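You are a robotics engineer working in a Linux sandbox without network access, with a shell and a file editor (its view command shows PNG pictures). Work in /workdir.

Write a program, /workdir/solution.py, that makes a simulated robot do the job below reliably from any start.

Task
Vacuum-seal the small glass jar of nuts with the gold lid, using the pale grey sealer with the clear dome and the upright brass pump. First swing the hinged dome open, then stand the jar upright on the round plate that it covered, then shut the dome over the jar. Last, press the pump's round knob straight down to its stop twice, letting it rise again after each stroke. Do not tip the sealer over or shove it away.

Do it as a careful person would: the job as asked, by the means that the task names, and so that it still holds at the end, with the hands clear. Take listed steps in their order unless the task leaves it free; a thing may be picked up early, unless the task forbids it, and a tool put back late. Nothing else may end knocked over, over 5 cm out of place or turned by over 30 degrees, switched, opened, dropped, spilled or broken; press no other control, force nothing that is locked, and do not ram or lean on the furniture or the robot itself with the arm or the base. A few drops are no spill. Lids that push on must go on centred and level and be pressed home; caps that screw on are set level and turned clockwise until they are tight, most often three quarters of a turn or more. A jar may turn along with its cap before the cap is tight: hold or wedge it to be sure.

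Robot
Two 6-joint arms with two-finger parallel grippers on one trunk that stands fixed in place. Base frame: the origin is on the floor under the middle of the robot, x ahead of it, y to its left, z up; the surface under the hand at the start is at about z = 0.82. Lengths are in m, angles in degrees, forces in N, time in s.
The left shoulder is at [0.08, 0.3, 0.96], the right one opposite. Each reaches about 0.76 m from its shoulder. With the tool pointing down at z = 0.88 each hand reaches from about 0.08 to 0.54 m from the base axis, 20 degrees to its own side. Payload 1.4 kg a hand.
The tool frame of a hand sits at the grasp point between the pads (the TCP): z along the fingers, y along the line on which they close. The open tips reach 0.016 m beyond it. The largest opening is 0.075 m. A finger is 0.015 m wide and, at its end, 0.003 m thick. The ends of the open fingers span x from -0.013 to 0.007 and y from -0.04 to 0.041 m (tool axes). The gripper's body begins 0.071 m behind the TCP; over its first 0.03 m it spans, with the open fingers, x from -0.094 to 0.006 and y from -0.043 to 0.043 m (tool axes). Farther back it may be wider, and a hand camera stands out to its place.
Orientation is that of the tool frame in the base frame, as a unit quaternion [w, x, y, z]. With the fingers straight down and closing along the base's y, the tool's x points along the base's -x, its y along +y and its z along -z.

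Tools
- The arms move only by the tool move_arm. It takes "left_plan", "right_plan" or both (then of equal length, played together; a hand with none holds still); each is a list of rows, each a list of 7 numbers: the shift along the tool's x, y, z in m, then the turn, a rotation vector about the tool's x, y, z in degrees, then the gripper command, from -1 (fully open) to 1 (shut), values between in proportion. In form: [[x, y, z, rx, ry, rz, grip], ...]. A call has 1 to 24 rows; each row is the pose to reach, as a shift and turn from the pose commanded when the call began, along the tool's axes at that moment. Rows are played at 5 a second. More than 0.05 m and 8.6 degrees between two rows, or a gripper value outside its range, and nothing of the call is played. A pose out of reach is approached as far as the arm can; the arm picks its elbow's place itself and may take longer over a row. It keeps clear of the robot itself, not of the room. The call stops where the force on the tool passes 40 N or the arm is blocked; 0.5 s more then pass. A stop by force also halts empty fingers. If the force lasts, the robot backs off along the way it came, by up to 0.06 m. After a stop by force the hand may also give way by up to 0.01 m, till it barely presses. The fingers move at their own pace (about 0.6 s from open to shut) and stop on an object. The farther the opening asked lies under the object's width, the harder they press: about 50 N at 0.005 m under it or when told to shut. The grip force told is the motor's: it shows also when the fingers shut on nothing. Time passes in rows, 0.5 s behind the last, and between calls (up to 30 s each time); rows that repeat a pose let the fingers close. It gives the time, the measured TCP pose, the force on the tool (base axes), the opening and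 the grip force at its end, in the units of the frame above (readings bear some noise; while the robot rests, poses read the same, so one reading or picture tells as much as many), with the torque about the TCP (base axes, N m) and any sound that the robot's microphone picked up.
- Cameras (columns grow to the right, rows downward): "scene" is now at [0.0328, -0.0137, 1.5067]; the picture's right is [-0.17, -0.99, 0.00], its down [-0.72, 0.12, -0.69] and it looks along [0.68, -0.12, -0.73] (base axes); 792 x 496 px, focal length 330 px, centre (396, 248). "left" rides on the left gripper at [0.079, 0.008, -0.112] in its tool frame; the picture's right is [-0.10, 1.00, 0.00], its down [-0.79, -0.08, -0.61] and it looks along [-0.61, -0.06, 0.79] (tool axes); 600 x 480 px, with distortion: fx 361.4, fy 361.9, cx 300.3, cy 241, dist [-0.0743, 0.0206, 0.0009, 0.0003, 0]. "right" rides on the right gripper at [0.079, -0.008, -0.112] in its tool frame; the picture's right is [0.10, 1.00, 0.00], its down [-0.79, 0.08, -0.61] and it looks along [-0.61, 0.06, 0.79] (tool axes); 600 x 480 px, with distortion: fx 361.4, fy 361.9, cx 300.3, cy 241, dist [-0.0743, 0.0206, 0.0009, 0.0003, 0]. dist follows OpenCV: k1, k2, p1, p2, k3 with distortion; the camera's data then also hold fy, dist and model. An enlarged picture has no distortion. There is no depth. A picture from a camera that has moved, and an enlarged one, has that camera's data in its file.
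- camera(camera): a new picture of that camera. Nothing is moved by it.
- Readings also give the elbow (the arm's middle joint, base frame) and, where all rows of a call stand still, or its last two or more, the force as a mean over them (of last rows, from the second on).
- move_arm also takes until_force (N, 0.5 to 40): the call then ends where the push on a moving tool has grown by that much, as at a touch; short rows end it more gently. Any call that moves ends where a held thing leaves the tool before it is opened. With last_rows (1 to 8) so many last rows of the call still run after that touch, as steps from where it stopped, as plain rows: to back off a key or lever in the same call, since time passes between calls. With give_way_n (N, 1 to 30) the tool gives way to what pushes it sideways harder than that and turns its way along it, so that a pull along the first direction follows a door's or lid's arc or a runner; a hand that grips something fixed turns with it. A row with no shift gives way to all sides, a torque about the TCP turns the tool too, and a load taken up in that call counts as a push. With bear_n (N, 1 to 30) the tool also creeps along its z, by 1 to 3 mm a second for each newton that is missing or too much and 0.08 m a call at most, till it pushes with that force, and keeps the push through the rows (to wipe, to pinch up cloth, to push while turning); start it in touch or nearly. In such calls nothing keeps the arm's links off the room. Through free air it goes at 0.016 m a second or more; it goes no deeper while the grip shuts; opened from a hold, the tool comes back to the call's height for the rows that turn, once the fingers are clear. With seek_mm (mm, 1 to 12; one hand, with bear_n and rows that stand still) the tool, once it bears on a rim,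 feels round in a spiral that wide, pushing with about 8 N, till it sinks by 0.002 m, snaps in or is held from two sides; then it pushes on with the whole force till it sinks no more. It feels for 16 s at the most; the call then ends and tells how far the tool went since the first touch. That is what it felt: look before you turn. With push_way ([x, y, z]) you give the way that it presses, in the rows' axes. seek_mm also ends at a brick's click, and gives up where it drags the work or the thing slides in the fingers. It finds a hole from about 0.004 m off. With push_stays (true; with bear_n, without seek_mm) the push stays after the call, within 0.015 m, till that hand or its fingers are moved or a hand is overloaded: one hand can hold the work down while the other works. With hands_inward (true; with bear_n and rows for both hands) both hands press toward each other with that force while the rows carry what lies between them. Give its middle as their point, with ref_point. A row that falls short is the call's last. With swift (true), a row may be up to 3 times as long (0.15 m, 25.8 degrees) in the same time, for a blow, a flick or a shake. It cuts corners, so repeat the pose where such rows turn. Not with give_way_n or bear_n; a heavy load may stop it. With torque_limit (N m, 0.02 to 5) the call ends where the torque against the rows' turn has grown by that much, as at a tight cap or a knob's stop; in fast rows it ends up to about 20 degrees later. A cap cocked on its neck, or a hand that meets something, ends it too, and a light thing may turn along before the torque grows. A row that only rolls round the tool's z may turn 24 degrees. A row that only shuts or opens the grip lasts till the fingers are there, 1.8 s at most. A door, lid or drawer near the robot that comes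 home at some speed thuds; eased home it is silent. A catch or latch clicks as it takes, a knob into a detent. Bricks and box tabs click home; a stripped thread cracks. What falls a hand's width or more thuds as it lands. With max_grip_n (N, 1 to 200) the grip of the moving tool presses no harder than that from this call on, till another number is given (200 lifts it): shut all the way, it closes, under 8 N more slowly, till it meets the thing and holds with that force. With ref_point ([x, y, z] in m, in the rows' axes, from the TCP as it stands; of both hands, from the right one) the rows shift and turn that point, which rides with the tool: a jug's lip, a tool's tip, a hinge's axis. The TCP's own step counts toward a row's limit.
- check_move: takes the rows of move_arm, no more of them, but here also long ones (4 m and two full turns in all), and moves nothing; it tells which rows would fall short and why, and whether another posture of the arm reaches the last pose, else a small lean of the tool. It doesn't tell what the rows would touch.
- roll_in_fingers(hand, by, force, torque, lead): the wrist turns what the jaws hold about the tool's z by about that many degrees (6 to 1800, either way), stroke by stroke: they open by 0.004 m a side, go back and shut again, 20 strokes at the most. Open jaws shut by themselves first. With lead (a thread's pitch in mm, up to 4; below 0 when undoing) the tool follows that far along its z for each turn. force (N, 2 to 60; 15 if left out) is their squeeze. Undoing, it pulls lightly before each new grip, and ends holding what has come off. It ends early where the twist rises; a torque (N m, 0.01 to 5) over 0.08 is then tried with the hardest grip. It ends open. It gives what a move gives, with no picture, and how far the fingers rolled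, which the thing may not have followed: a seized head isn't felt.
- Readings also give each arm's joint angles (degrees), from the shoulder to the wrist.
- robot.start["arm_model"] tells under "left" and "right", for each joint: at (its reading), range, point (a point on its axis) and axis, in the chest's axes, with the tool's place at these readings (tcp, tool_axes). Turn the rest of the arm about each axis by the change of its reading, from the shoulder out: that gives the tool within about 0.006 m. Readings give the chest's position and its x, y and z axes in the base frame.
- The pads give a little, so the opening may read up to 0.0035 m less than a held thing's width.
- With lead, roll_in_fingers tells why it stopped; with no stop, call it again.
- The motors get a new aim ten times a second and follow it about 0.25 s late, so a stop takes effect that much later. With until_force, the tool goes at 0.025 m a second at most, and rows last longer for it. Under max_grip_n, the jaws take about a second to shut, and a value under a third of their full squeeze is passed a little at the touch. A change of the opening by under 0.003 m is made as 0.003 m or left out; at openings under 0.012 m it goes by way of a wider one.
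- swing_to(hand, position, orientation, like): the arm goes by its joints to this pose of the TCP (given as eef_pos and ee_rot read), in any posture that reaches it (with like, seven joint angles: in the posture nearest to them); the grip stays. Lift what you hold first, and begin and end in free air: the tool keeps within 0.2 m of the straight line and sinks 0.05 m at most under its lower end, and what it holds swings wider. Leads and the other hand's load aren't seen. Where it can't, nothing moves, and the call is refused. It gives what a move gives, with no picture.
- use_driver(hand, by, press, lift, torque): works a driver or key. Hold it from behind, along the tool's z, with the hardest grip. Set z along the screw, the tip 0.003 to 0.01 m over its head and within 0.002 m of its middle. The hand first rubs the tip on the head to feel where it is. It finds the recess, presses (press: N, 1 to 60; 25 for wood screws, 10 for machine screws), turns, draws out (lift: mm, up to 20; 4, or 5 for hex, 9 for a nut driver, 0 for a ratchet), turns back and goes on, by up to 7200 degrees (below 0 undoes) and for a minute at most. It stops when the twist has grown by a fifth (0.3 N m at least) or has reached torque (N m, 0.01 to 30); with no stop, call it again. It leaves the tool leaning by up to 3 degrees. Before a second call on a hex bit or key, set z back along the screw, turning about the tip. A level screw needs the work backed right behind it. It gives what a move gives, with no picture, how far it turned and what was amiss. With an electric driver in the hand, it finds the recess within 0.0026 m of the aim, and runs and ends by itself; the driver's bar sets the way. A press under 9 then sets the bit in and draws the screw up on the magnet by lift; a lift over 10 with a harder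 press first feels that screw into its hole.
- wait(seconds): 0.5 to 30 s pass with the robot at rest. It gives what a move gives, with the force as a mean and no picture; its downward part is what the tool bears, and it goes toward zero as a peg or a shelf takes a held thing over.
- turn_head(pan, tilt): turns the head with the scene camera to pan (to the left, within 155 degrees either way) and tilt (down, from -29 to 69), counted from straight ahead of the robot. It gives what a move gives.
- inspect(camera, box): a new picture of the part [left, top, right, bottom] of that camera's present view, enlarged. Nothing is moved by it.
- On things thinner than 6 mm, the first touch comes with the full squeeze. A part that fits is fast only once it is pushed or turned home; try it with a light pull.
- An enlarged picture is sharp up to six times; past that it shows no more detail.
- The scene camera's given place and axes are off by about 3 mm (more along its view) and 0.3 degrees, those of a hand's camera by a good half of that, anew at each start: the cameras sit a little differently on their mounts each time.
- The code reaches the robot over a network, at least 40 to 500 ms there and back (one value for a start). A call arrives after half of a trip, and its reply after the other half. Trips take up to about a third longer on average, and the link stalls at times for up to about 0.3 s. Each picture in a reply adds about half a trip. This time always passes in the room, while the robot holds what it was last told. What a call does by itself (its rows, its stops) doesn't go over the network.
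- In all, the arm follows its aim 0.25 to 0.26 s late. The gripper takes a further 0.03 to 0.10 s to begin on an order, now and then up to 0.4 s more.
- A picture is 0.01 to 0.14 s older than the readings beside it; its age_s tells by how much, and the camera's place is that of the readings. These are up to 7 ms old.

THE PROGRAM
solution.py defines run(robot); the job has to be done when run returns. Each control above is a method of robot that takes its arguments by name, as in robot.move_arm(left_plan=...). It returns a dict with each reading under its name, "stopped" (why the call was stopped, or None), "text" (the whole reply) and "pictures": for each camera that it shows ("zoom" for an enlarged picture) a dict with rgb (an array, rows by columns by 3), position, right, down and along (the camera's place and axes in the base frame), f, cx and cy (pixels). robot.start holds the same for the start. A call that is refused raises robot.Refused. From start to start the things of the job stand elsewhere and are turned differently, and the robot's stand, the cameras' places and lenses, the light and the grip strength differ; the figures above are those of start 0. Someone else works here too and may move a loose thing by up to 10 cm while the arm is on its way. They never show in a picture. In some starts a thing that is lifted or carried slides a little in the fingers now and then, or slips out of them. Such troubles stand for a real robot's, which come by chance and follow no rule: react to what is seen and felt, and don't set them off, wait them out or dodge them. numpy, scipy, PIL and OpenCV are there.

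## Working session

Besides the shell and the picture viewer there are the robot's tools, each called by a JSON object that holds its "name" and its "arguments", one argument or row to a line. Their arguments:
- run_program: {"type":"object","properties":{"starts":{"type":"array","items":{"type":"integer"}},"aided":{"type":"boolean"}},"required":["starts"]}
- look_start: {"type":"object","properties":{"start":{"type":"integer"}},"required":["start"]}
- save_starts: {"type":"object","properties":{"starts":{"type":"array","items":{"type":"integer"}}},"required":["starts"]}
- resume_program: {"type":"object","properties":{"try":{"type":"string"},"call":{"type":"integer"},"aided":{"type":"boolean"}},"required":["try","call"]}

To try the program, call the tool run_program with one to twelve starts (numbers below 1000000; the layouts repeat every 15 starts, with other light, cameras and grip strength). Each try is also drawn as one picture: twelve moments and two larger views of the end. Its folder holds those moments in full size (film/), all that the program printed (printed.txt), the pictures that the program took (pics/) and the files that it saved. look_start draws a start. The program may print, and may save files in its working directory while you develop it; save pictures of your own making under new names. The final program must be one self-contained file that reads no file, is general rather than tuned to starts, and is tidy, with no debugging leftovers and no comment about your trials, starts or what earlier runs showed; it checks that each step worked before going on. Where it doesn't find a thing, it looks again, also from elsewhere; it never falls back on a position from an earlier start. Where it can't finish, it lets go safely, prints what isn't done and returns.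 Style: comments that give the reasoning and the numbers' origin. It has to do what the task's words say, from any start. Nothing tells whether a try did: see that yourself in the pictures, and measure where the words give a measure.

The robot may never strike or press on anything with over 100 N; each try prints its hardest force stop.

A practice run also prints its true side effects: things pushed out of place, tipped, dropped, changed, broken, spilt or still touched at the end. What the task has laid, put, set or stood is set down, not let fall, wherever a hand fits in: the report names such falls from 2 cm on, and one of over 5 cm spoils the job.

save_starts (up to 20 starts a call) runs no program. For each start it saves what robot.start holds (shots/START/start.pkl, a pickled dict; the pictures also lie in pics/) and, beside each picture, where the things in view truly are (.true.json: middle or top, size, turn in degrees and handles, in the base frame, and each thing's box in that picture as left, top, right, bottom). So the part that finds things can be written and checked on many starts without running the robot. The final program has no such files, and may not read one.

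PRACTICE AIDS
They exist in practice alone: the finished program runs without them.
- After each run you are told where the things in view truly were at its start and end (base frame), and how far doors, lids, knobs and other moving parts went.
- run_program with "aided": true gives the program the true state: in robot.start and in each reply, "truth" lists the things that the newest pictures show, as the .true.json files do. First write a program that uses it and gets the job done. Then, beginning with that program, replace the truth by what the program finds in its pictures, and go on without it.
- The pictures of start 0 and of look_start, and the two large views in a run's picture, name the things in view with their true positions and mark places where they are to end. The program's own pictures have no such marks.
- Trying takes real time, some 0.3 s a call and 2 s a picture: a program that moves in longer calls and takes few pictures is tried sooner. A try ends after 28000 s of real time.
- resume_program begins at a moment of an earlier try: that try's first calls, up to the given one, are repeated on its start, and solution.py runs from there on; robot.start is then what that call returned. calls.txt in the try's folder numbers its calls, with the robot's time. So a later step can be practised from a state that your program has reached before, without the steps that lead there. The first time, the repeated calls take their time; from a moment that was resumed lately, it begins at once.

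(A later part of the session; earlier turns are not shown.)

View /workdir/pics/m0.png

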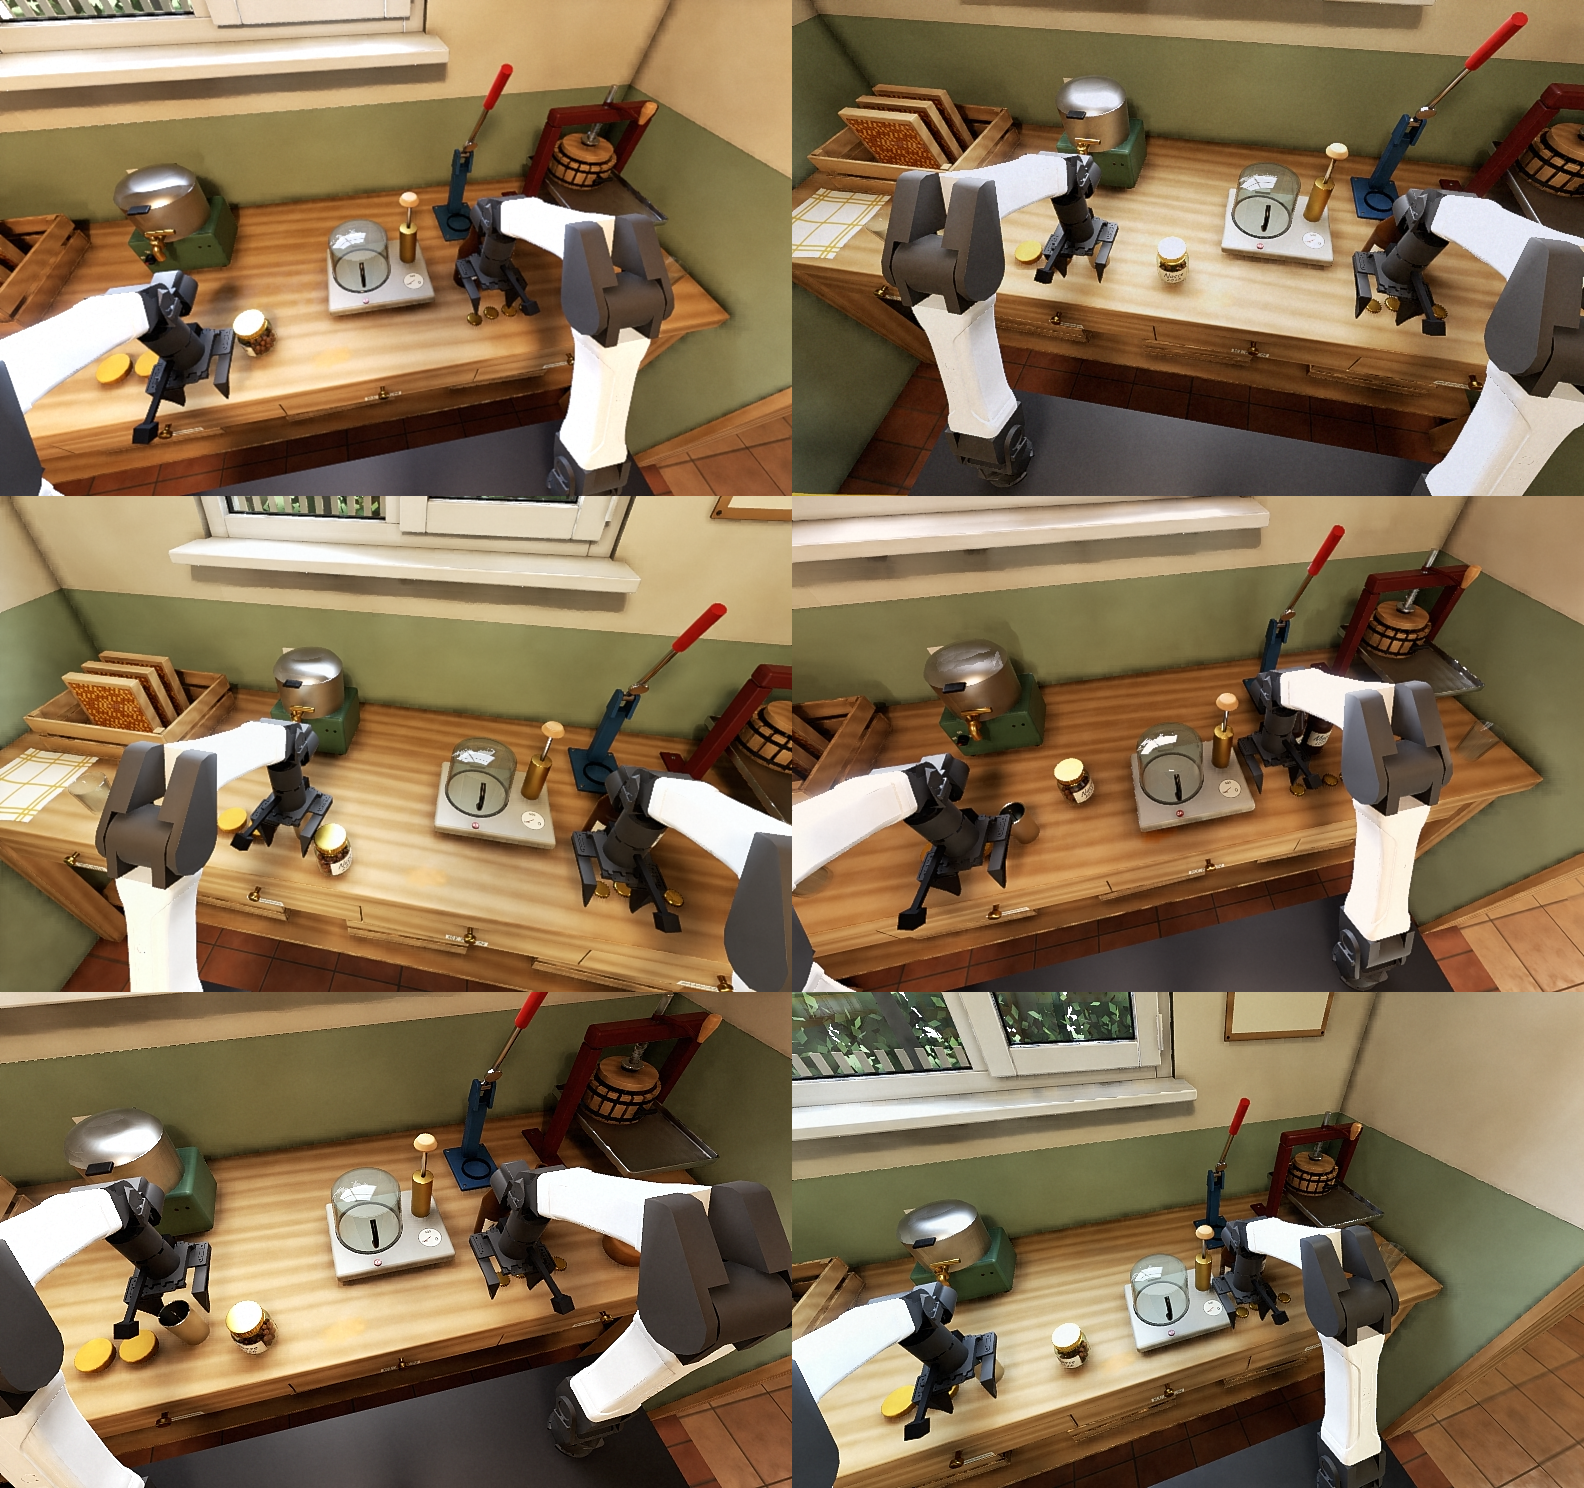

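View /workdir/pics/m1.png

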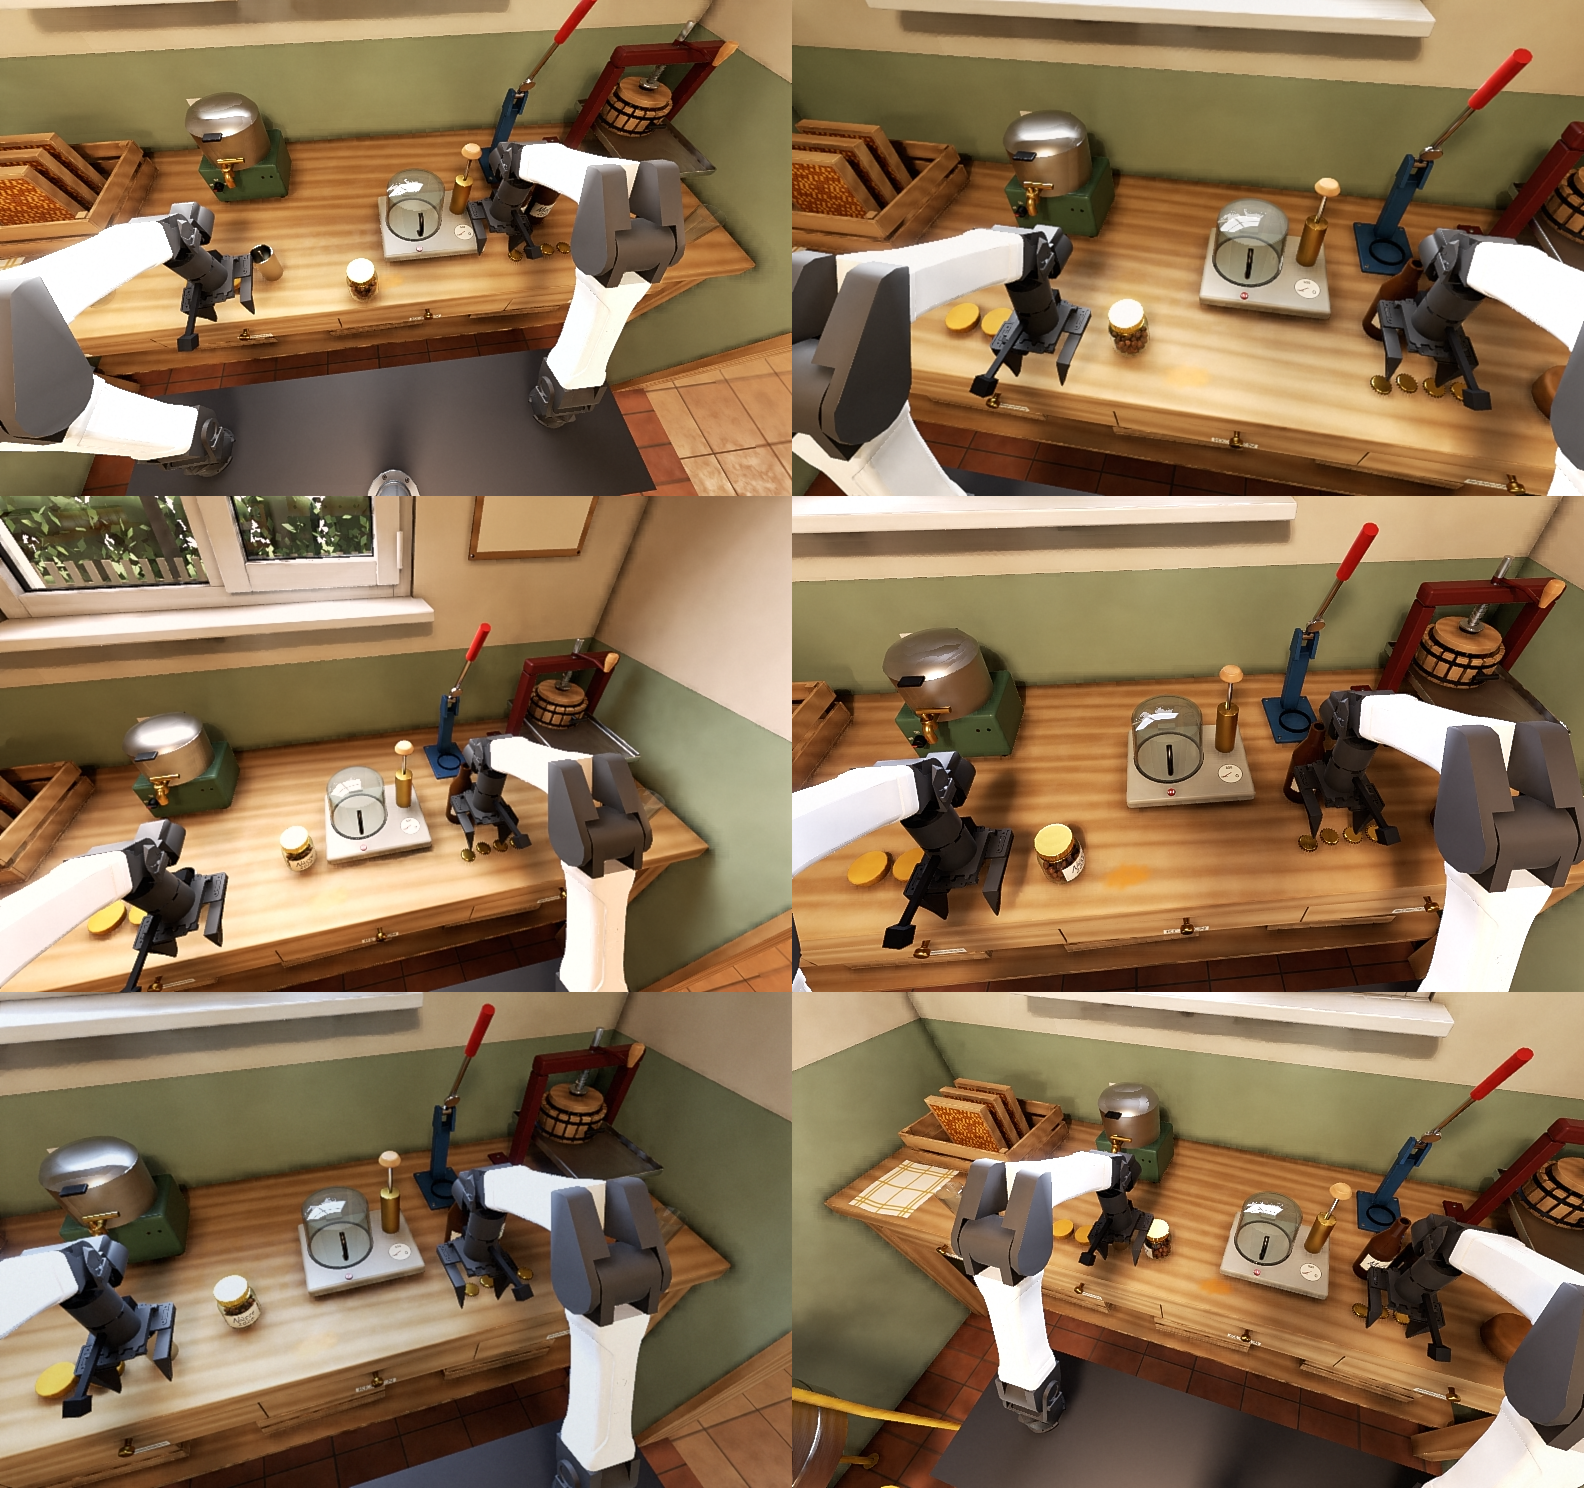

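View /workdir/pics/m2.png

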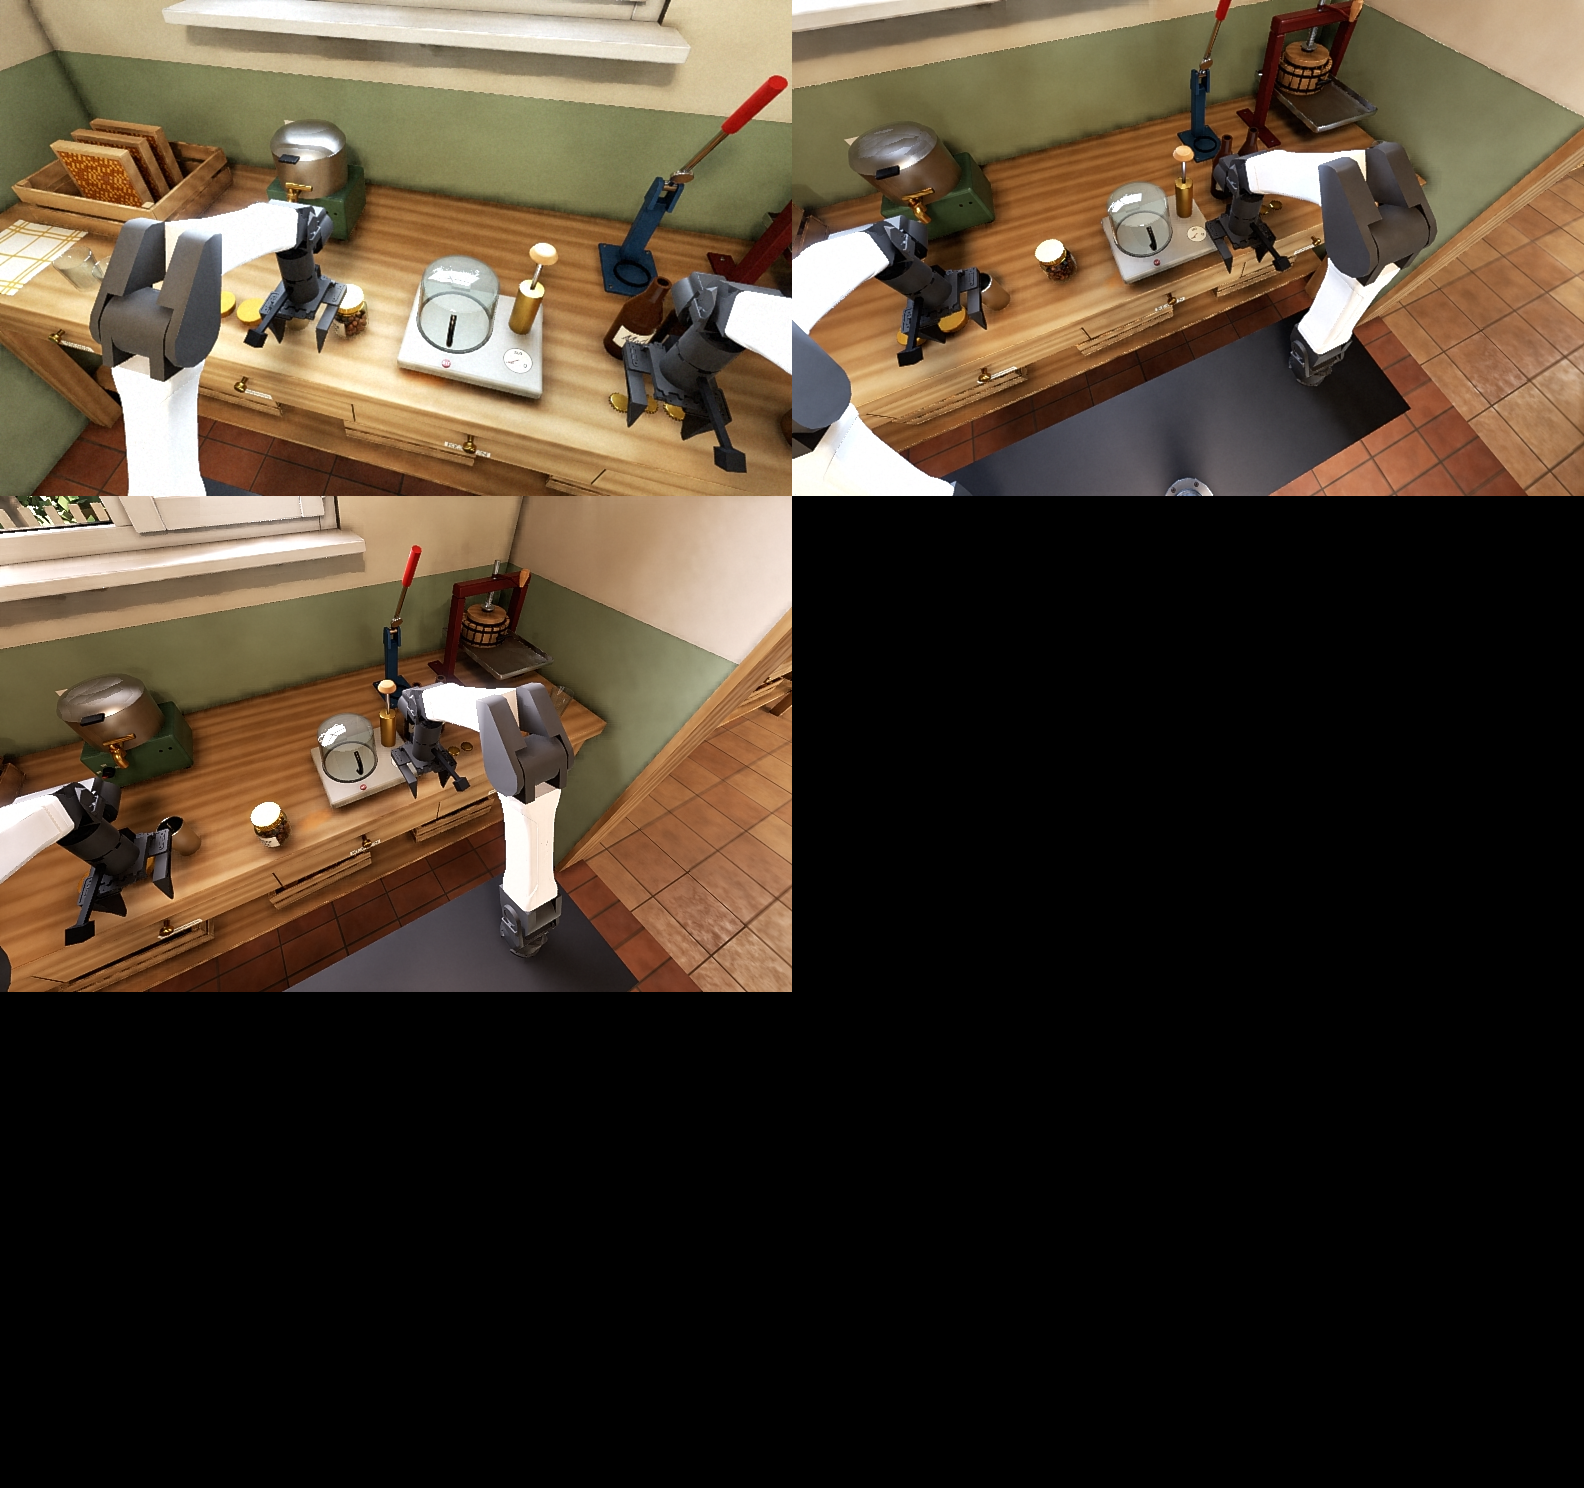

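```bash
cd /workdir; cat > solution.py <<'E'
import numpy as np
from scipy.spatial.transform import Rotation as Rot
def proj(p,P):
    d=np.array(P)-p['position']; z=d@p['along']
    return p['cx']+p['f']*(d@p['right'])/z, p['cy']+p['f']*(d@p['down'])/z
def quat(R):
    q=Rot.from_matrix(R).as_quat(); return [float(q[3]),float(q[0]),float(q[1]),float(q[2])]
def tool(yaw,pitch,roll=0):
    # pitch: below horizontal
    R0=np.array([[0,0,1],[0,1,0],[-1,0,0]],float)
    return Rot.from_euler('ZYX',[yaw,pitch,roll],degrees=True).as_matrix()@R0
def run(robot):
    T={t['name']:t for t in robot.start['truth']}
    print(robot.start['truth'])
    up=[[0,0,-0.03*i,0,0,0,-1] for i in range(1,7)]
    r=robot.move_arm(left_plan=up,right_plan=up); print(r['text'], list(r['pictures']), list(r))
    c=np.array(T['vacuum bell']['centre'])
    r=robot.turn_head(pan=0,tilt=50); print(r['text'], list(r['pictures']))
    p=robot.camera(camera='scene')['pictures']['scene']
    u,v=proj(p,c+[0,-0.04,0])
    r=robot.inspect(camera='scene',box=[int(u-70),int(v-70),int(u+70),int(v+70)]); print(r['text']); print({k:(v if k!='rgb' else v.shape) for k,v in r['pictures']['zoom'].items()})
    u,v=proj(p,T['nut jar']['centre'])
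    r=robot.inspect(camera='scene',box=[int(u-40),int(v-40),int(u+40),int(v+40)]); print(r['text']); print({k:(v if k!='rgb' else v.shape) for k,v in r['pictures']['zoom'].items()})
    for pos,R in [((c[0]-0.08,c[1]+0.22,1.05),tool(-60,60)),((c[0]-0.05,c[1]+0.2,0.98),tool(-70,75)),((0.38,0.15,1.02),tool(-20,60))]:
        try:
            r=robot.swing_to(hand='left',position=list(pos),orientation=quat(R)); print(pos,quat(R),r['text'])
            robot.camera(camera='left')
        except robot.Refused as e: print('ref',e)
    r=robot.check_move(right_plan=[[0.1,0,0,0,0,0,-1],[-0.3,0,0,0,0,0,-1],[-0.5,0,0,0,-60,0,-1]]); print(r)
E
```

```text
(no output)
```

{"name": "run_program", "arguments": {
  "starts": [0],
  "aided": true
}}

```text
start 0: the program ran to its end; ended at 9 s after 11 calls; force stops 0; side effects: none; picture: runs/002_start0/film.png
truly, at the start (base frame, m): vacuum bell middle [0.582, -0.02, 0.925], turned to -0.0 degrees (shut 0.0, open 88.0); nut jar middle [0.434, 0.225, 0.864], turned -150.0 degrees; vacuum bell plate top [0.586, -0.02, 0.85], turned -90.0 degrees; vacuum pump middle [0.606, -0.145, 1.026], slid to -0.0 (shut 0.0, open 0.065); crown cap middle [0.419, -0.315, 0.823], turned 90.0 degrees; crown cap middle [0.409, -0.27, 0.823], turned 90.0 degrees; crown cap middle [0.418, -0.36, 0.823], turned 90.0 degrees; crown cap middle [0.417, -0.405, 0.823], turned 90.0 degrees; uncapped cider bottle middle [0.53, -0.285, 0.915], turned -90.0 degrees; candle mould middle [0.43, 0.35, 0.865], turned 90.0 degrees; uncapped cider bottle middle [0.53, -0.36, 0.915], turned -90.0 degrees; nut jar lid middle [0.434, 0.225, 0.905], turned -150.0 degrees; beeswax cake middle [0.42, 0.445, 0.831], turned 90.0 degrees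; beeswax cake middle [0.42, 0.52, 0.831], turned 90.0 degrees; vent button middle [0.486, -0.02, 0.852], slid to -0.0 (shut 0.0, open 0.003); jar vacuum bell middle [0.576, -0.06, 0.89], turned -90.0 degrees
truly, at the end (base frame, m): vacuum bell middle [0.582, -0.02, 0.925], turned to -0.0 degrees (shut 0.0, open 88.0); nut jar middle [0.434, 0.225, 0.864], turned -150.0 degrees; vacuum bell plate top [0.586, -0.02, 0.85], turned -90.0 degrees; vacuum pump middle [0.606, -0.145, 1.026], slid to -0.0 (shut 0.0, open 0.065); nut jar lid middle [0.434, 0.225, 0.905], turned -150.0 degrees; uncapped cider bottle middle [0.53, -0.285, 0.915], turned -90.0 degrees; crown cap middle [0.419, -0.315, 0.823], turned 90.0 degrees; crown cap middle [0.409, -0.27, 0.823], turned 90.0 degrees; uncapped cider bottle middle [0.53, -0.36, 0.915], turned -90.0 degrees; crown cap middle [0.418, -0.36, 0.823], turned 90.0 degrees; crown cap middle [0.417, -0.405, 0.823], turned 90.0 degrees; vent button middle [0.486, -0.02, 0.852], slid to -0.0 (shut 0.0, open 0.003); candle mould middle [0.43, 0.35, 0.865], turned 90.0 degrees; apple pulp cake middle [0.42, -0.57, 0.845], turned 90.0 degrees; jar vacuum bell middle [0.576, -0.06, 0.89], turned -90.0 degrees; crown capper lever middle [0.709, -0.33, 1.173], turned to 0.0 degrees (shut 0.0, open 72.0)
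truly, parts that move: vacuum bell turns from 0 (shut) to 88 (open) degrees: -0 at the start, -0 to -0 on the way, -0 at the end; vacuum pump slides from 0 (shut) to 65 (open) mm: -0 at the start, -0 to -0 on the way, -0 at the end; vent button slides from 0 (shut) to 3 (open) mm: -0 at the start, -0 to -0 on the way, -0 at the end; wax tap turns from 0 (shut) to 90 (open) degrees: 0 at the start, 0 to 0 on the way, 0 at the end; wax melter lid turns from 0 (shut) to 96 (open) degrees: -0 at the start, -0 to -0 on the way, -0 at the end; crown capper lever turns from 0 (shut) to 72 (open) degrees: 0 at the start, 0 to 0 on the way, 0 at the end
 last pose from here)', 'truth': [{'name': 'vacuum bell', 'centre': [0.582, -0.02, 0.925], 'handles': [[0.485, -0.02, 0.925]], 'moves': 'turns', 'axis': [0.0, 1.0, 0.0], 'pivot': [0.674, -0.02, 0.862], 'now': -0.0, 'shut_open': [0.0, 88.0]}, {'name': 'nut jar', 'centre': [0.434, 0.225, 0.864], 'size': [0.072, 0.072, 0.088], 'yaw': -150.0, 'tilt': 0, 'foot_top_z': [0.82, 0.908]}, {'name': 'vacuum bell plate', 'top': [0.586, -0.02, 0.85], 'size': [0.09, 0.09], 'yaw': -90.0}, {'name': 'vacuum pump', 'centre': [0.606, -0.145, 1.026], 'handles': [[0.606, -0.145, 1.056]], 'moves': 'slides', 'axis': [0.0, 0.0, -1.0], 'now': -0.0, 'shut_open': [0.0, 0.065]}, {'name': 'nut jar lid', 'centre': [0.434, 0.225, 0.905], 'size': [0.061, 0.061, 0.015], 'yaw': -150.0, 'tilt': 0, 'foot_top_z': [0.898, 0.913]}, {'name': 'uncapped cider bottle', 'centre': [0.53, -0.285, 0.915], 'size': [0.064, 0.064, 0.19], 'yaw': -90.0, 'tilt': 0, 'foot_top_z': [0.82, 1.01]}, {'name': 'crown cap', 'centre': [0.419, -0.315, 0.823], 'size': [0.032, 0.032, 0.006], 'yaw': 90.0, 'tilt': 0, 'foot_top_z': [0.82, 0.826]}, {'name': 'crown cap', 'centre': [0.409, -0.27, 0.823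], 'size': [0.032, 0.032, 0.006], 'yaw': 90.0, 'tilt': 0, 'foot_top_z': [0.82, 0.826]}, {'name': 'uncapped cider bottle', 'centre': [0.53, -0.36, 0.915], 'size': [0.064, 0.064, 0.19], 'yaw': -90.0, 'tilt': 0, 'foot_top_z': [0.82, 1.01]}, {'name': 'crown cap', 'centre': [0.418, -0.36, 0.823], 'size': [0.032, 0.032, 0.006], 'yaw': 90.0, 'tilt': 0, 'foot_top_z': [0.82, 0.826]}, {'name': 'crown cap', 'centre': [0.417, -0.405, 0.823], 'size': [0.032, 0.032, 0.006], 'yaw': 90.0, 'tilt': 0, 'foot_top_z': [0.82, 0.826]}, {'name': 'vent button', 'centre': [0.486, -0.02, 0.852], 'handles': [[0.486, -0.02, 0.855]], 'moves': 'slides', 'axis': [0.0, 0.0, -1.0], 'now': -0.0, 'shut_open': [0.0, 0.003]}, {'name': 'candle mould', 'centre': [0.43, 0.35, 0.865], 'size': [0.052, 0.049, 0.09], 'yaw': 90.0, 'tilt': 0, 'foot_top_z': [0.82, 0.91]}, {'name': 'apple pulp cake', 'centre': [0.42, -0.57, 0.845], 'size': [0.103, 0.103, 0.05], 'yaw': 90.0, 'tilt': 0, 'foot_top_z': [0.82, 0.87]}, {'name': 'jar vacuum bell', 'centre': [0.576, -0.06, 0.89], 'size': [0.26, 0.21, 0.14], 'yaw': -90.0, 'tilt': 0, 'foot_top_z': [0.82, 0.96]}, {'name': 'crown capper lever', 'centre': [0.709, -0.33, 1.173], 'handles': [[0.665, -0.33, 1.256]], 'moves': 'turns', 'axis': [0.0, -1.0, 0.0], 'pivot': [0.78, -0.33, 1.04], 'now': 0.0, 'shut_open': [0.0, 72.0]}], 'pictures': {}}
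```

```bash
cd /workdir/runs/002_start0; ls -R .; cat calls.txt; cut -c1-900 printed.txt | grep -v "^\[{'name" | grep -v -e "^chest" -e elbow
```

```text
.:
calls.txt
film
film.png
pics
printed.txt
solution.py

./film:
00_0s.png
01_0s.png
02_3s.png
03_3s.png
04_3s.png
05_3s.png
06_9s.png
07_9s.png
08_9s.png
09_9s.png
10_9s.png
11_9s.png

./pics:
000_left.json
000_left.png
000_right.json
000_right.png
000_scene.json
000_scene.png
003_scene.json
003_scene.png
004_zoom.json
004_zoom.png
005_zoom.json
005_zoom.png
007_left.json
007_left.png
010_left.json
010_left.png
1 1.7 s move_arm
2 3.1 s turn_head
3 3.4 s camera
4 3.8 s inspect
5 4.1 s inspect
6 5.7 s swing_to
7 5.9 s camera
8 7.9 s swing_to
9 8.2 s camera
10 8.6 s check_move
time: 1.7
left_eef_pos: [0.3034, 0.2977, 1.0324]
left_ee_rot: [-0.001, 0.004, 1.0, -0.004]
left_wrist_force: [-5.5, -0.9, -4.3]
left_wrist_torque: [-0.01, -0.05, 0.03]
left_gripper_width: 0.075
left_finger_force: 0.1
left_joint angles: [0.3, 4.4, 0.0, 88.0, 87.7, 89.6, -0.3]
right_eef_pos: [0.3966, -0.2972, 1.0098]
right_ee_rot: [0.003, -0.004, 1.0, 0.003]
right_wrist_force: [-3.9, 0.7, -2.9]
right_wrist_torque: [0.0, -0.01, 0.01]
right_gripper_width: 0.075
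right_finger_force: 0.0
right_joint angles: [0.3, 25.2, 0.0, 66.8, 87.6, 89.6, -0.2]
right hand out of reach, approached as far as the arm can: row 5 (row 5: joint 4 at its end (1 is at the shoulder); short by 0.025 m and 0.0 degrees)
left joints allow a turn about the tool's z of: [100.0, -100.0]
right joints allow a turn about the tool's z of: [120.0, -120.0]
time: 3.1
left_eef_pos: [0.3035, 0.2977, 1.0325]
left_ee_rot: [0.0, 0.004, 1.0, -0.004]
left_wrist_force: [-2.9, -1.1, -2.4]
left_wrist_torque: [0.02, -0.04, 0.05]
left_gripper_width: 0.075
left_finger_force: 0.0
left_joint angles: [0.3, 4.4, 0.0, 88.0, 87.6, 89.6, -0.3]
right_eef_pos: [0.3967, -0.2972, 1.0098]
right_ee_rot: [0.003, -0.004, 1.0, 0.003]
right_wrist_force: [-4.1, 0.3, -2.6]
right_wrist_torque: [0.0, -0.06, 0.02]
right_gripper_width: 0.075
right_finger_force: 0.1
right_joint angles: [0.3, 25.2, 0.0, 66.8, 87.6, 89.6, -0.2]
head pan, tilt: [0.1, 50.1] []
3.54 times; it has an f, cx and cy of its own
{'position': array([3.100e-02, 1.000e-04, 1.502e+00]), 'right': array([ 0.0011, -1.    ,  0.    ]), 'down': array([-0.7667, -0.0008, -0.642 ]), 'along': array([ 6.420e-01,  7.000e-04, -7.667e-01]), 'f': 1168.0, 'cx': 307.4, 'cy': 325.9, 'age_s': 0.022, 'rgb': (496, 792, 3)}
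6.20 times; it has an f, cx and cy of its own
{'position': array([3.100e-02, 1.000e-04, 1.502e+00]), 'right': array([ 0.0011, -1.    ,  0.    ]), 'down': array([-0.7667, -0.0008, -0.642 ]), 'along': array([ 6.420e-01,  7.000e-04, -7.667e-01]), 'f': 2044.0, 'cx': 1009.8, 'cy': -24.8, 'age_s': 0.047, 'rgb': (496, 792, 3)}
(np.float64(0.502), np.float64(0.2), 1.05) [0.2241438680420135, 0.48296291314453405, 0.8365163037378078, -0.1294095225512604] time: 5.7
left_eef_pos: [0.5006, 0.2035, 1.0531]
left_ee_rot: [0.225, 0.48, 0.838, -0.127]
left_wrist_force: [4.4, -0.7, 3.2]
left_wrist_torque: [0.1, 0.1, 0.09]
left_gripper_width: 0.075
left_finger_force: 0.0
left_joint angles: [7.9, 34.5, 0.0, 43.1, 82.5, 67.1, -47.6]
right_eef_pos: [0.3968, -0.2973, 1.0099]
right_ee_rot: [0.003, -0.003, 1.0, 0.003]
right_wrist_force: [-4.0, 0.5, -2.7]
right_wrist_torque: [-0.03, -0.05, 0.04]
right_gripper_width: 0.075
right_finger_force: 0.0
right_joint angles: [0.3, 25.2, 0.0, 66.8, 87.6, 89.6, -0.2]
head pan, tilt: [0.1, 50.1]
ref it found no way there; nothing moved
(0.38, 0.15, 1.02) [0.2548870022441789, 0.16773125949652062, 0.9512512425641977, -0.04494345552754778] time: 7.9
left_eef_pos: [0.3814, 0.1489, 1.019]
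left_ee_rot: [0.252, 0.172, 0.951, -0.046]
left_wrist_force: [4.5, -2.7, 2.6]
left_wrist_torque: [0.02, 0.02, -0.06]
left_gripper_width: 0.075
left_finger_force: 0.1
left_joint angles: [25.8, 0.8, 0.0, 97.1, 52.5, 92.6, 4.7]
right_eef_pos: [0.3968, -0.2972, 1.0099]
right_ee_rot: [0.003, -0.004, 1.0, 0.003]
right_wrist_force: [-3.3, 0.1, -2.5]
right_wrist_torque: [0.02, -0.02, -0.02]
right_gripper_width: 0.075
right_finger_force: 0.0
right_joint angles: [0.3, 25.2, 0.0, 66.8, 87.6, 89.6, -0.2]
head pan, tilt: [0.1, 50.1]
{'stopped': None, 'text': 'right hand would fall short: row 2, 3 (row 2: joint 4 at its end (1 is at the shoulder); short by 0.291 m and 0.0 degrees; no clear posture reaches the last pose from here)', 'right hand would fall short': 'row 2, 3 (row 2: joint 4 at its end (1 is at the shoulder); short by 0.291 m and 0.0 degrees; no clear posture reaches the last pose from here)', 'truth': [{'name': 'vacuum bell', 'centre': [0.582, -0.02, 0.925], 'handles': [[0.485, -0.02, 0.925]], 'moves': 'turns', 'axis': [0.0, 1.0, 0.0], 'pivot': [0.674, -0.02, 0.862], 'now': -0.0, 'shut_open': [0.0, 88.0]}, {'name': 'nut jar', 'centre': [0.434, 0.225, 0.864], 'size': [0.072, 0.072, 0.088], 'yaw': -150.0, 'tilt': 0, 'foot_top_z': [0.82, 0.908]}, {'name': 'vacuum bell plate', 'top': [0.586, -0.02, 0.85], 'size': [0.09, 0.09], 'yaw': -90.0}, {'name': 'vacuum pump', 'centre': [0.606, -0.145, 1.026], 'handles
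```

View /workdir/runs/002_start0/pics/004_zoom.png

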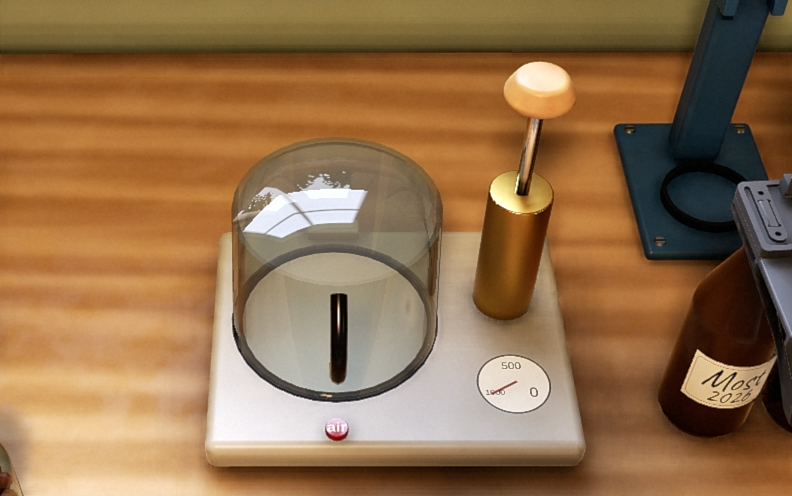

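View /workdir/runs/002_start0/pics/005_zoom.png

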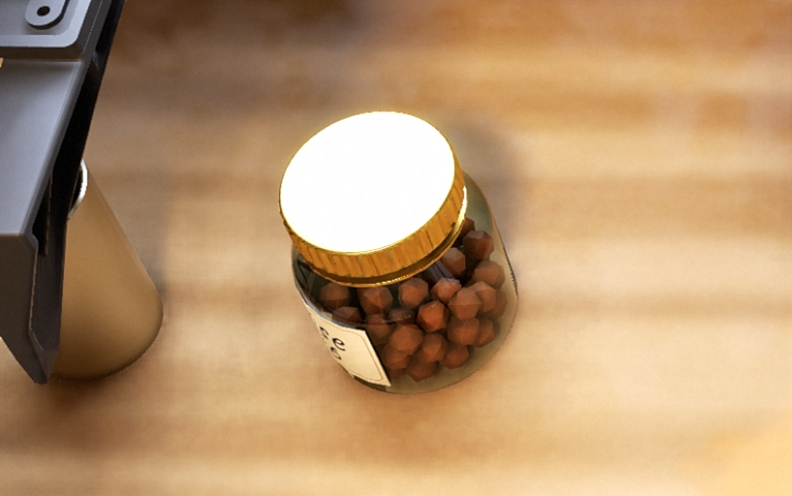

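View /workdir/runs/002_start0/pics/007_left.png

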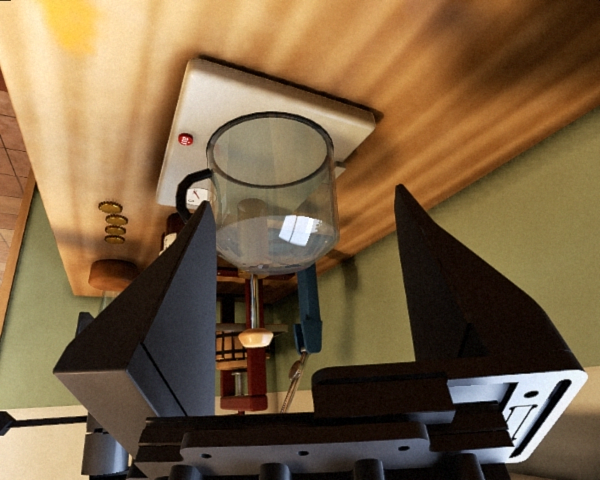

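View /workdir/runs/002_start0/film.png

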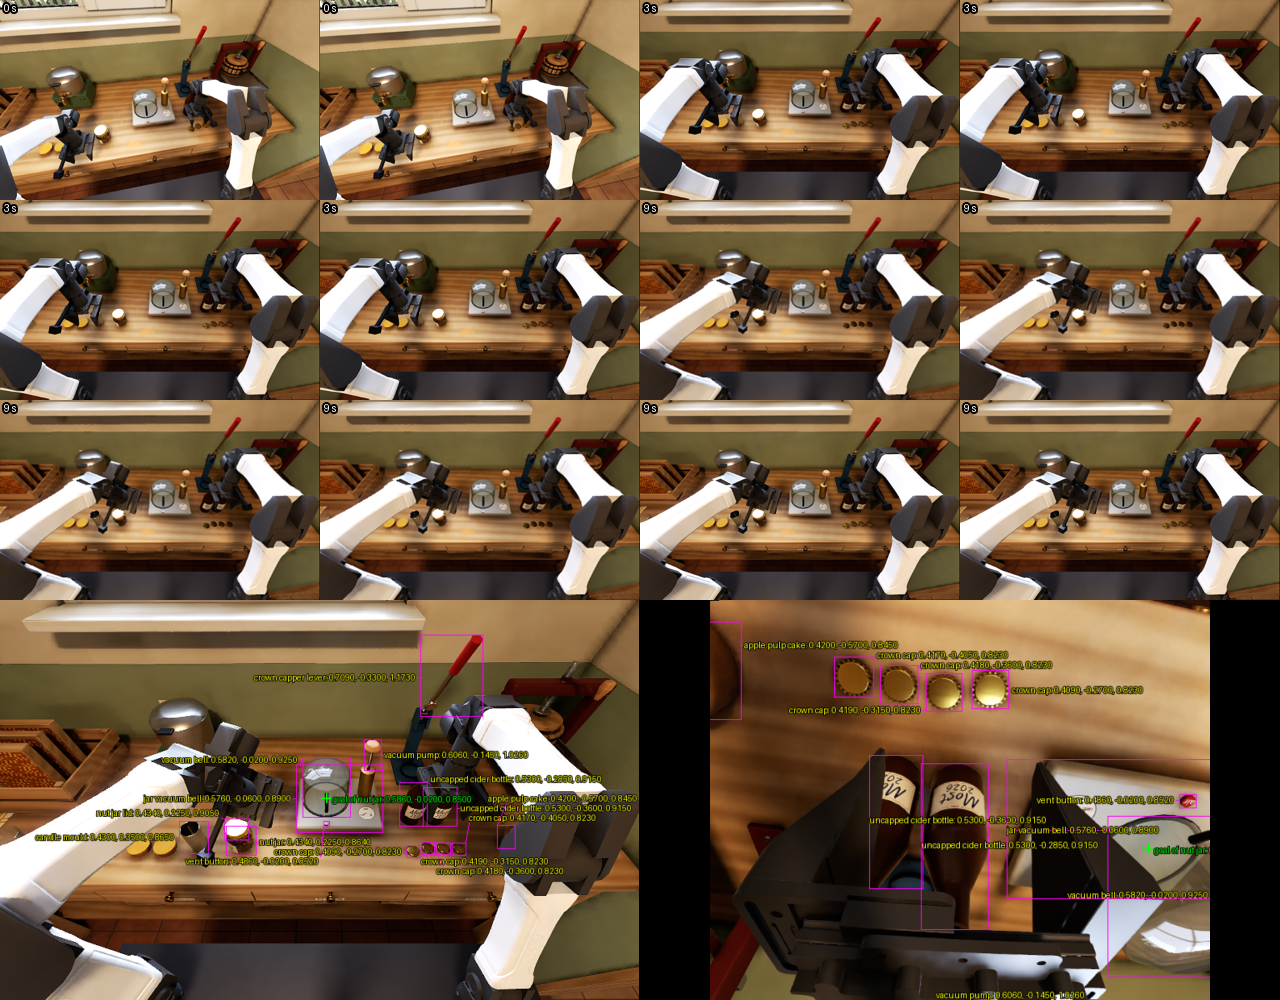

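```bash
ls /workdir /workdir/runs
```

```text
/workdir:
pics
runs
shots
show.py
solution.py
start0

/workdir/runs:
002_start0
```

```bash
cd /workdir; mkdir -p dev; cat > dev/kin.py <<'E'
import numpy as np, pickle, json
from scipy.spatial.transform import Rotation as Rot
def rotm(a,t):
    K=np.array([[0,-a[2],a[1]],[a[2],0,-a[0]],[-a[1],a[0],0]])
    return np.eye(3)+np.sin(t)*K+(1-np.cos(t))*K@K
def tool(yaw,pitch,roll=0):
    R0=np.array([[0,0,1],[0,1,0],[-1,0,0]],float)
    return Rot.from_euler('ZYX',[yaw,pitch,roll],degrees=True).as_matrix()@R0
class Kin:
    def __init__(s,start,side):
        m=start['arm_model'][side]; idx=[0,1,3,4,5,6]
        s.at=np.radians(np.array(m['at'])[idx]); s.rng=np.radians(np.array(m['range'])[idx])
        c=np.array(start['chest position'])
        s.pt=np.array(m['point'])[idx]+c; s.ax=np.array(m['axis'])[idx]; s.ax/=np.linalg.norm(s.ax,axis=1)[:,None]
        s.tcp=np.array(m['tcp'])+c; s.R=Rot.from_matrix(np.array(m['tool_axes']).T).as_matrix()
    def fk(s,q,full=False):
        R=np.eye(3);t=np.zeros(3);P=[];A=[]
        for i in range(6):
            P.append(R@s.pt[i]+t);A.append(R@s.ax[i])
            Ri=rotm(s.ax[i],q[i]-s.at[i]); t=t+R@(s.pt[i]-Ri@s.pt[i]); R=R@Ri
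        p=R@s.tcp+t; R=R@s.R
        return (p,R,np.array(P),np.array(A)) if full else (p,R)
    def ik(s,p,R,q=None,n=60):
        q=(s.at if q is None else q).copy()
        for _ in range(n):
            pp,RR,P,A=s.fk(q,True)
            e=np.r_[p-pp,0.2*Rot.from_matrix(R@RR.T).as_rotvec()]
            if np.linalg.norm(e)<1e-4:break
            J=np.vstack([np.cross(A,pp-P).T,0.2*A.T])
            dq=J.T@np.linalg.solve(J@J.T+1e-4*np.eye(6),e)
            dq*=min(1,0.3/np.abs(dq).max())
            q=np.clip(q+dq,s.rng[:,0],s.rng[:,1])
        return q,np.linalg.norm(e)
def load(s):
    d=pickle.load(open(f'/workdir/shots/{s}/start.pkl','rb')); T={}
    for c in ['scene','left','right']:
        for t in json.load(open(f'/workdir/shots/{s}/pics/000_{c}.true.json'))['things']: T[t['name']]=t
    return d,T
E
cat > dev/t1.py <<'E'
from kin import *
np.set_printoptions(precision=3,suppress=True,linewidth=200)
d,T=load(0)
K={h:Kin(d,h) for h in ['left','right']}
print(K['left'].fk(np.radians([7.9,34.5,43.1,82.5,67.1,-47.6]))[0])
k=K['left']
for i in range(6): print(i,k.R.T@(k.pt[i]-k.tcp),k.R.T@k.ax[i])
print(np.linalg.norm(np.diff(k.pt,axis=0),axis=1))
# max radial reach vs pitch and z
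for z in [0.93,1.0,1.06,1.1]:
    out=[]
    for pitch in [-20,-10,0,10,20,30,45,60,75,90]:
        q=None;ok=[]
        for r in np.arange(0.2,0.9,0.005):
            q,e=k.ik(np.array([0.06+r,0.3,z]),tool(0,pitch),q,30)
            if e<1e-3: ok.append(r)
        out.append(f'{pitch}:{min(ok):.2f}-{max(ok):.3f}' if ok else f'{pitch}:none')
    print(z,' '.join(out))
for s in range(15):
    d,T=load(s); b=T['vacuum bell']; pv=np.array(b['pivot']); pl=pv+[-0.088,0,-0.012]; ho=pv+[0.056,0,0.191]; kn=np.array(T['vacuum pump']['handles'][0]); j=np.array(T['nut jar']['centre'])
    f=lambda p:' '.join(f'{np.hypot(p[0]-0.06,p[1]-y):.3f}/{np.degrees(np.arctan2(p[1]-y,p[0]-0.06)):5.1f}' for y in(0.3,-0.3))
    print(s,'handle',f(b['handles'][0]),'| open',f(ho),'| plate',f(pl),'| knob',f(kn),'| jar',f(j))
E
cd dev; python3 t1.py
```

```text
[0.5   0.204 1.053]
0 [ 0.245 -0.    -0.034] [-0.002  0.007  1.   ]
1 [ 0.225 -0.    -0.074] [ 0.004  1.    -0.007]
2 [ 0.189 -0.002 -0.336] [ 0.004  1.    -0.007]
3 [-0.044 -0.001 -0.24 ] [ 0.004  1.    -0.007]
4 [-0.083  0.    -0.166] [-1.     0.004  0.   ]
5 [-0.044  0.    -0.131] [ 0.  0. -1.]
[0.046 0.264 0.252 0.084 0.053]
0.93 -20:none -10:0.55-0.780 0:0.39-0.775 10:0.32-0.760 20:0.21-0.735 30:0.20-0.705 45:0.20-0.645 60:0.20-0.575 75:0.20-0.510 90:0.20-0.430
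1.0 -20:0.58-0.775 -10:0.34-0.775 0:0.24-0.770 10:0.21-0.750 20:0.20-0.720 30:0.20-0.680 45:0.20-0.615 60:0.20-0.540 75:0.20-0.465 90:0.20-0.355
1.06 -20:0.33-0.770 -10:0.24-0.770 0:0.21-0.755 10:0.20-0.730 20:0.20-0.695 30:0.20-0.650 45:0.20-0.580 60:0.20-0.500 75:0.20-0.395 90:none
1.1 -20:0.24-0.765 -10:0.22-0.760 0:0.20-0.740 10:0.20-0.710 20:0.20-0.675 30:0.20-0.625 45:0.20-0.545 60:0.20-0.460 75:none 90:none
0 handle 0.532/-37.0 0.509/ 33.4 | open 0.742/-25.5 0.726/ 22.7 | plate 0.616/-31.3 0.596/ 28.0 | knob 0.704/-39.2 0.568/ 15.8 | jar 0.381/-11.3 0.645/ 54.5
1 handle 0.622/-36.5 0.550/ 24.7 | open 0.832/-26.4 0.780/ 17.2 | plate 0.706/-31.6 0.644/ 20.9 | knob 0.794/-38.6 0.630/  9.6 | jar 0.454/-23.1 0.594/ 45.3
2 handle 0.608/-37.5 0.535/ 25.5 | open 0.817/-26.9 0.763/ 17.5 | plate 0.691/-32.4 0.628/ 21.5 | knob 0.781/-39.3 0.613/  9.9 | jar 0.370/-13.4 0.628/ 55.0
3 handle 0.503/-49.1 0.396/ 33.8 | open 0.688/-33.5 0.615/ 21.0 | plate 0.574/-41.5 0.483/ 27.1 | knob 0.676/-48.3 0.460/ 11.9 | jar 0.481/-19.3 0.633/ 44.2
4 handle 0.530/-44.3 0.443/ 31.3 | open 0.725/-30.7 0.665/ 20.2 | plate 0.606/-37.6 0.532/ 25.6 | knob 0.704/-44.7 0.511/ 11.9 | jar 0.309/-22.7 0.559/ 59.4
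5 handle 0.563/-47.7 0.421/ 25.9 | open 0.750/-33.7 0.651/ 16.4 | plate 0.635/-40.9 0.514/ 21.0 | knob 0.737/-47.3 0.503/  6.7 | jar 0.450/-24.1 0.585/ 45.3
6 handle 0.565/-48.0 0.419/ 25.5 | open 0.751/-34.0 0.648/ 16.1 | plate 0.637/-41.2 0.512/ 20.6 | knob 0.739/-47.5 0.502/  6.3 | jar 0.406/-42.3 0.444/ 47.5
7 handle 0.579/-33.5 0.558/ 30.1 | open 0.795/-23.7 0.780/ 21.0 | plate 0.666/-28.7 0.648/ 25.6 | knob 0.750/-36.4 0.624/ 14.4 | jar 0.386/-17.4 0.609/ 52.8
8 handle 0.514/-38.5 0.490/ 34.9 | open 0.722/-26.3 0.705/ 23.4 | plate 0.596/-32.5 0.576/ 29.1 | knob 0.687/-40.4 0.545/ 16.5 | jar 0.455/-21.7 0.605/ 45.6
9 handle 0.566/-34.4 0.545/ 30.9 | open 0.781/-24.2 0.765/ 21.5 | plate 0.652/-29.4 0.633/ 26.2 | knob 0.737/-37.1 0.608/ 14.8 | jar 0.362/-19.2 0.590/ 54.6
10 handle 0.608/-37.5 0.534/ 25.5 | open 0.816/-27.0 0.763/ 17.6 | plate 0.690/-32.4 0.627/ 21.5 | knob 0.780/-39.4 0.612/  9.9 | jar 0.491/-17.3 0.653/ 44.1
11 handle 0.522/-37.8 0.498/ 34.2 | open 0.731/-26.0 0.714/ 23.1 | plate 0.605/-32.0 0.584/ 28.6 | knob 0.694/-39.9 0.555/ 16.2 | jar 0.431/ -7.9 0.689/ 51.7
12 handle 0.462/-34.9 0.506/ 41.6 | open 0.678/-22.9 0.709/ 28.3 | plate 0.548/-28.8 0.586/ 35.0 | knob 0.633/-37.9 0.543/ 22.9 | jar 0.442/ -7.8 0.695/ 51.0
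13 handle 0.545/-50.4 0.392/ 27.3 | open 0.727/-35.3 0.620/ 16.9 | plate 0.615/-43.1 0.484/ 21.8 | knob 0.719/-49.3 0.472/  6.7 | jar 0.485/-24.6 0.594/ 42.1
14 handle 0.633/-47.3 0.450/ 17.5 | open 0.819/-34.6 0.687/ 11.3 | plate 0.705/-41.3 0.547/ 14.3 | knob 0.807/-47.0 0.550/  1.0 | jar 0.476/-29.8 0.550/ 41.3
```

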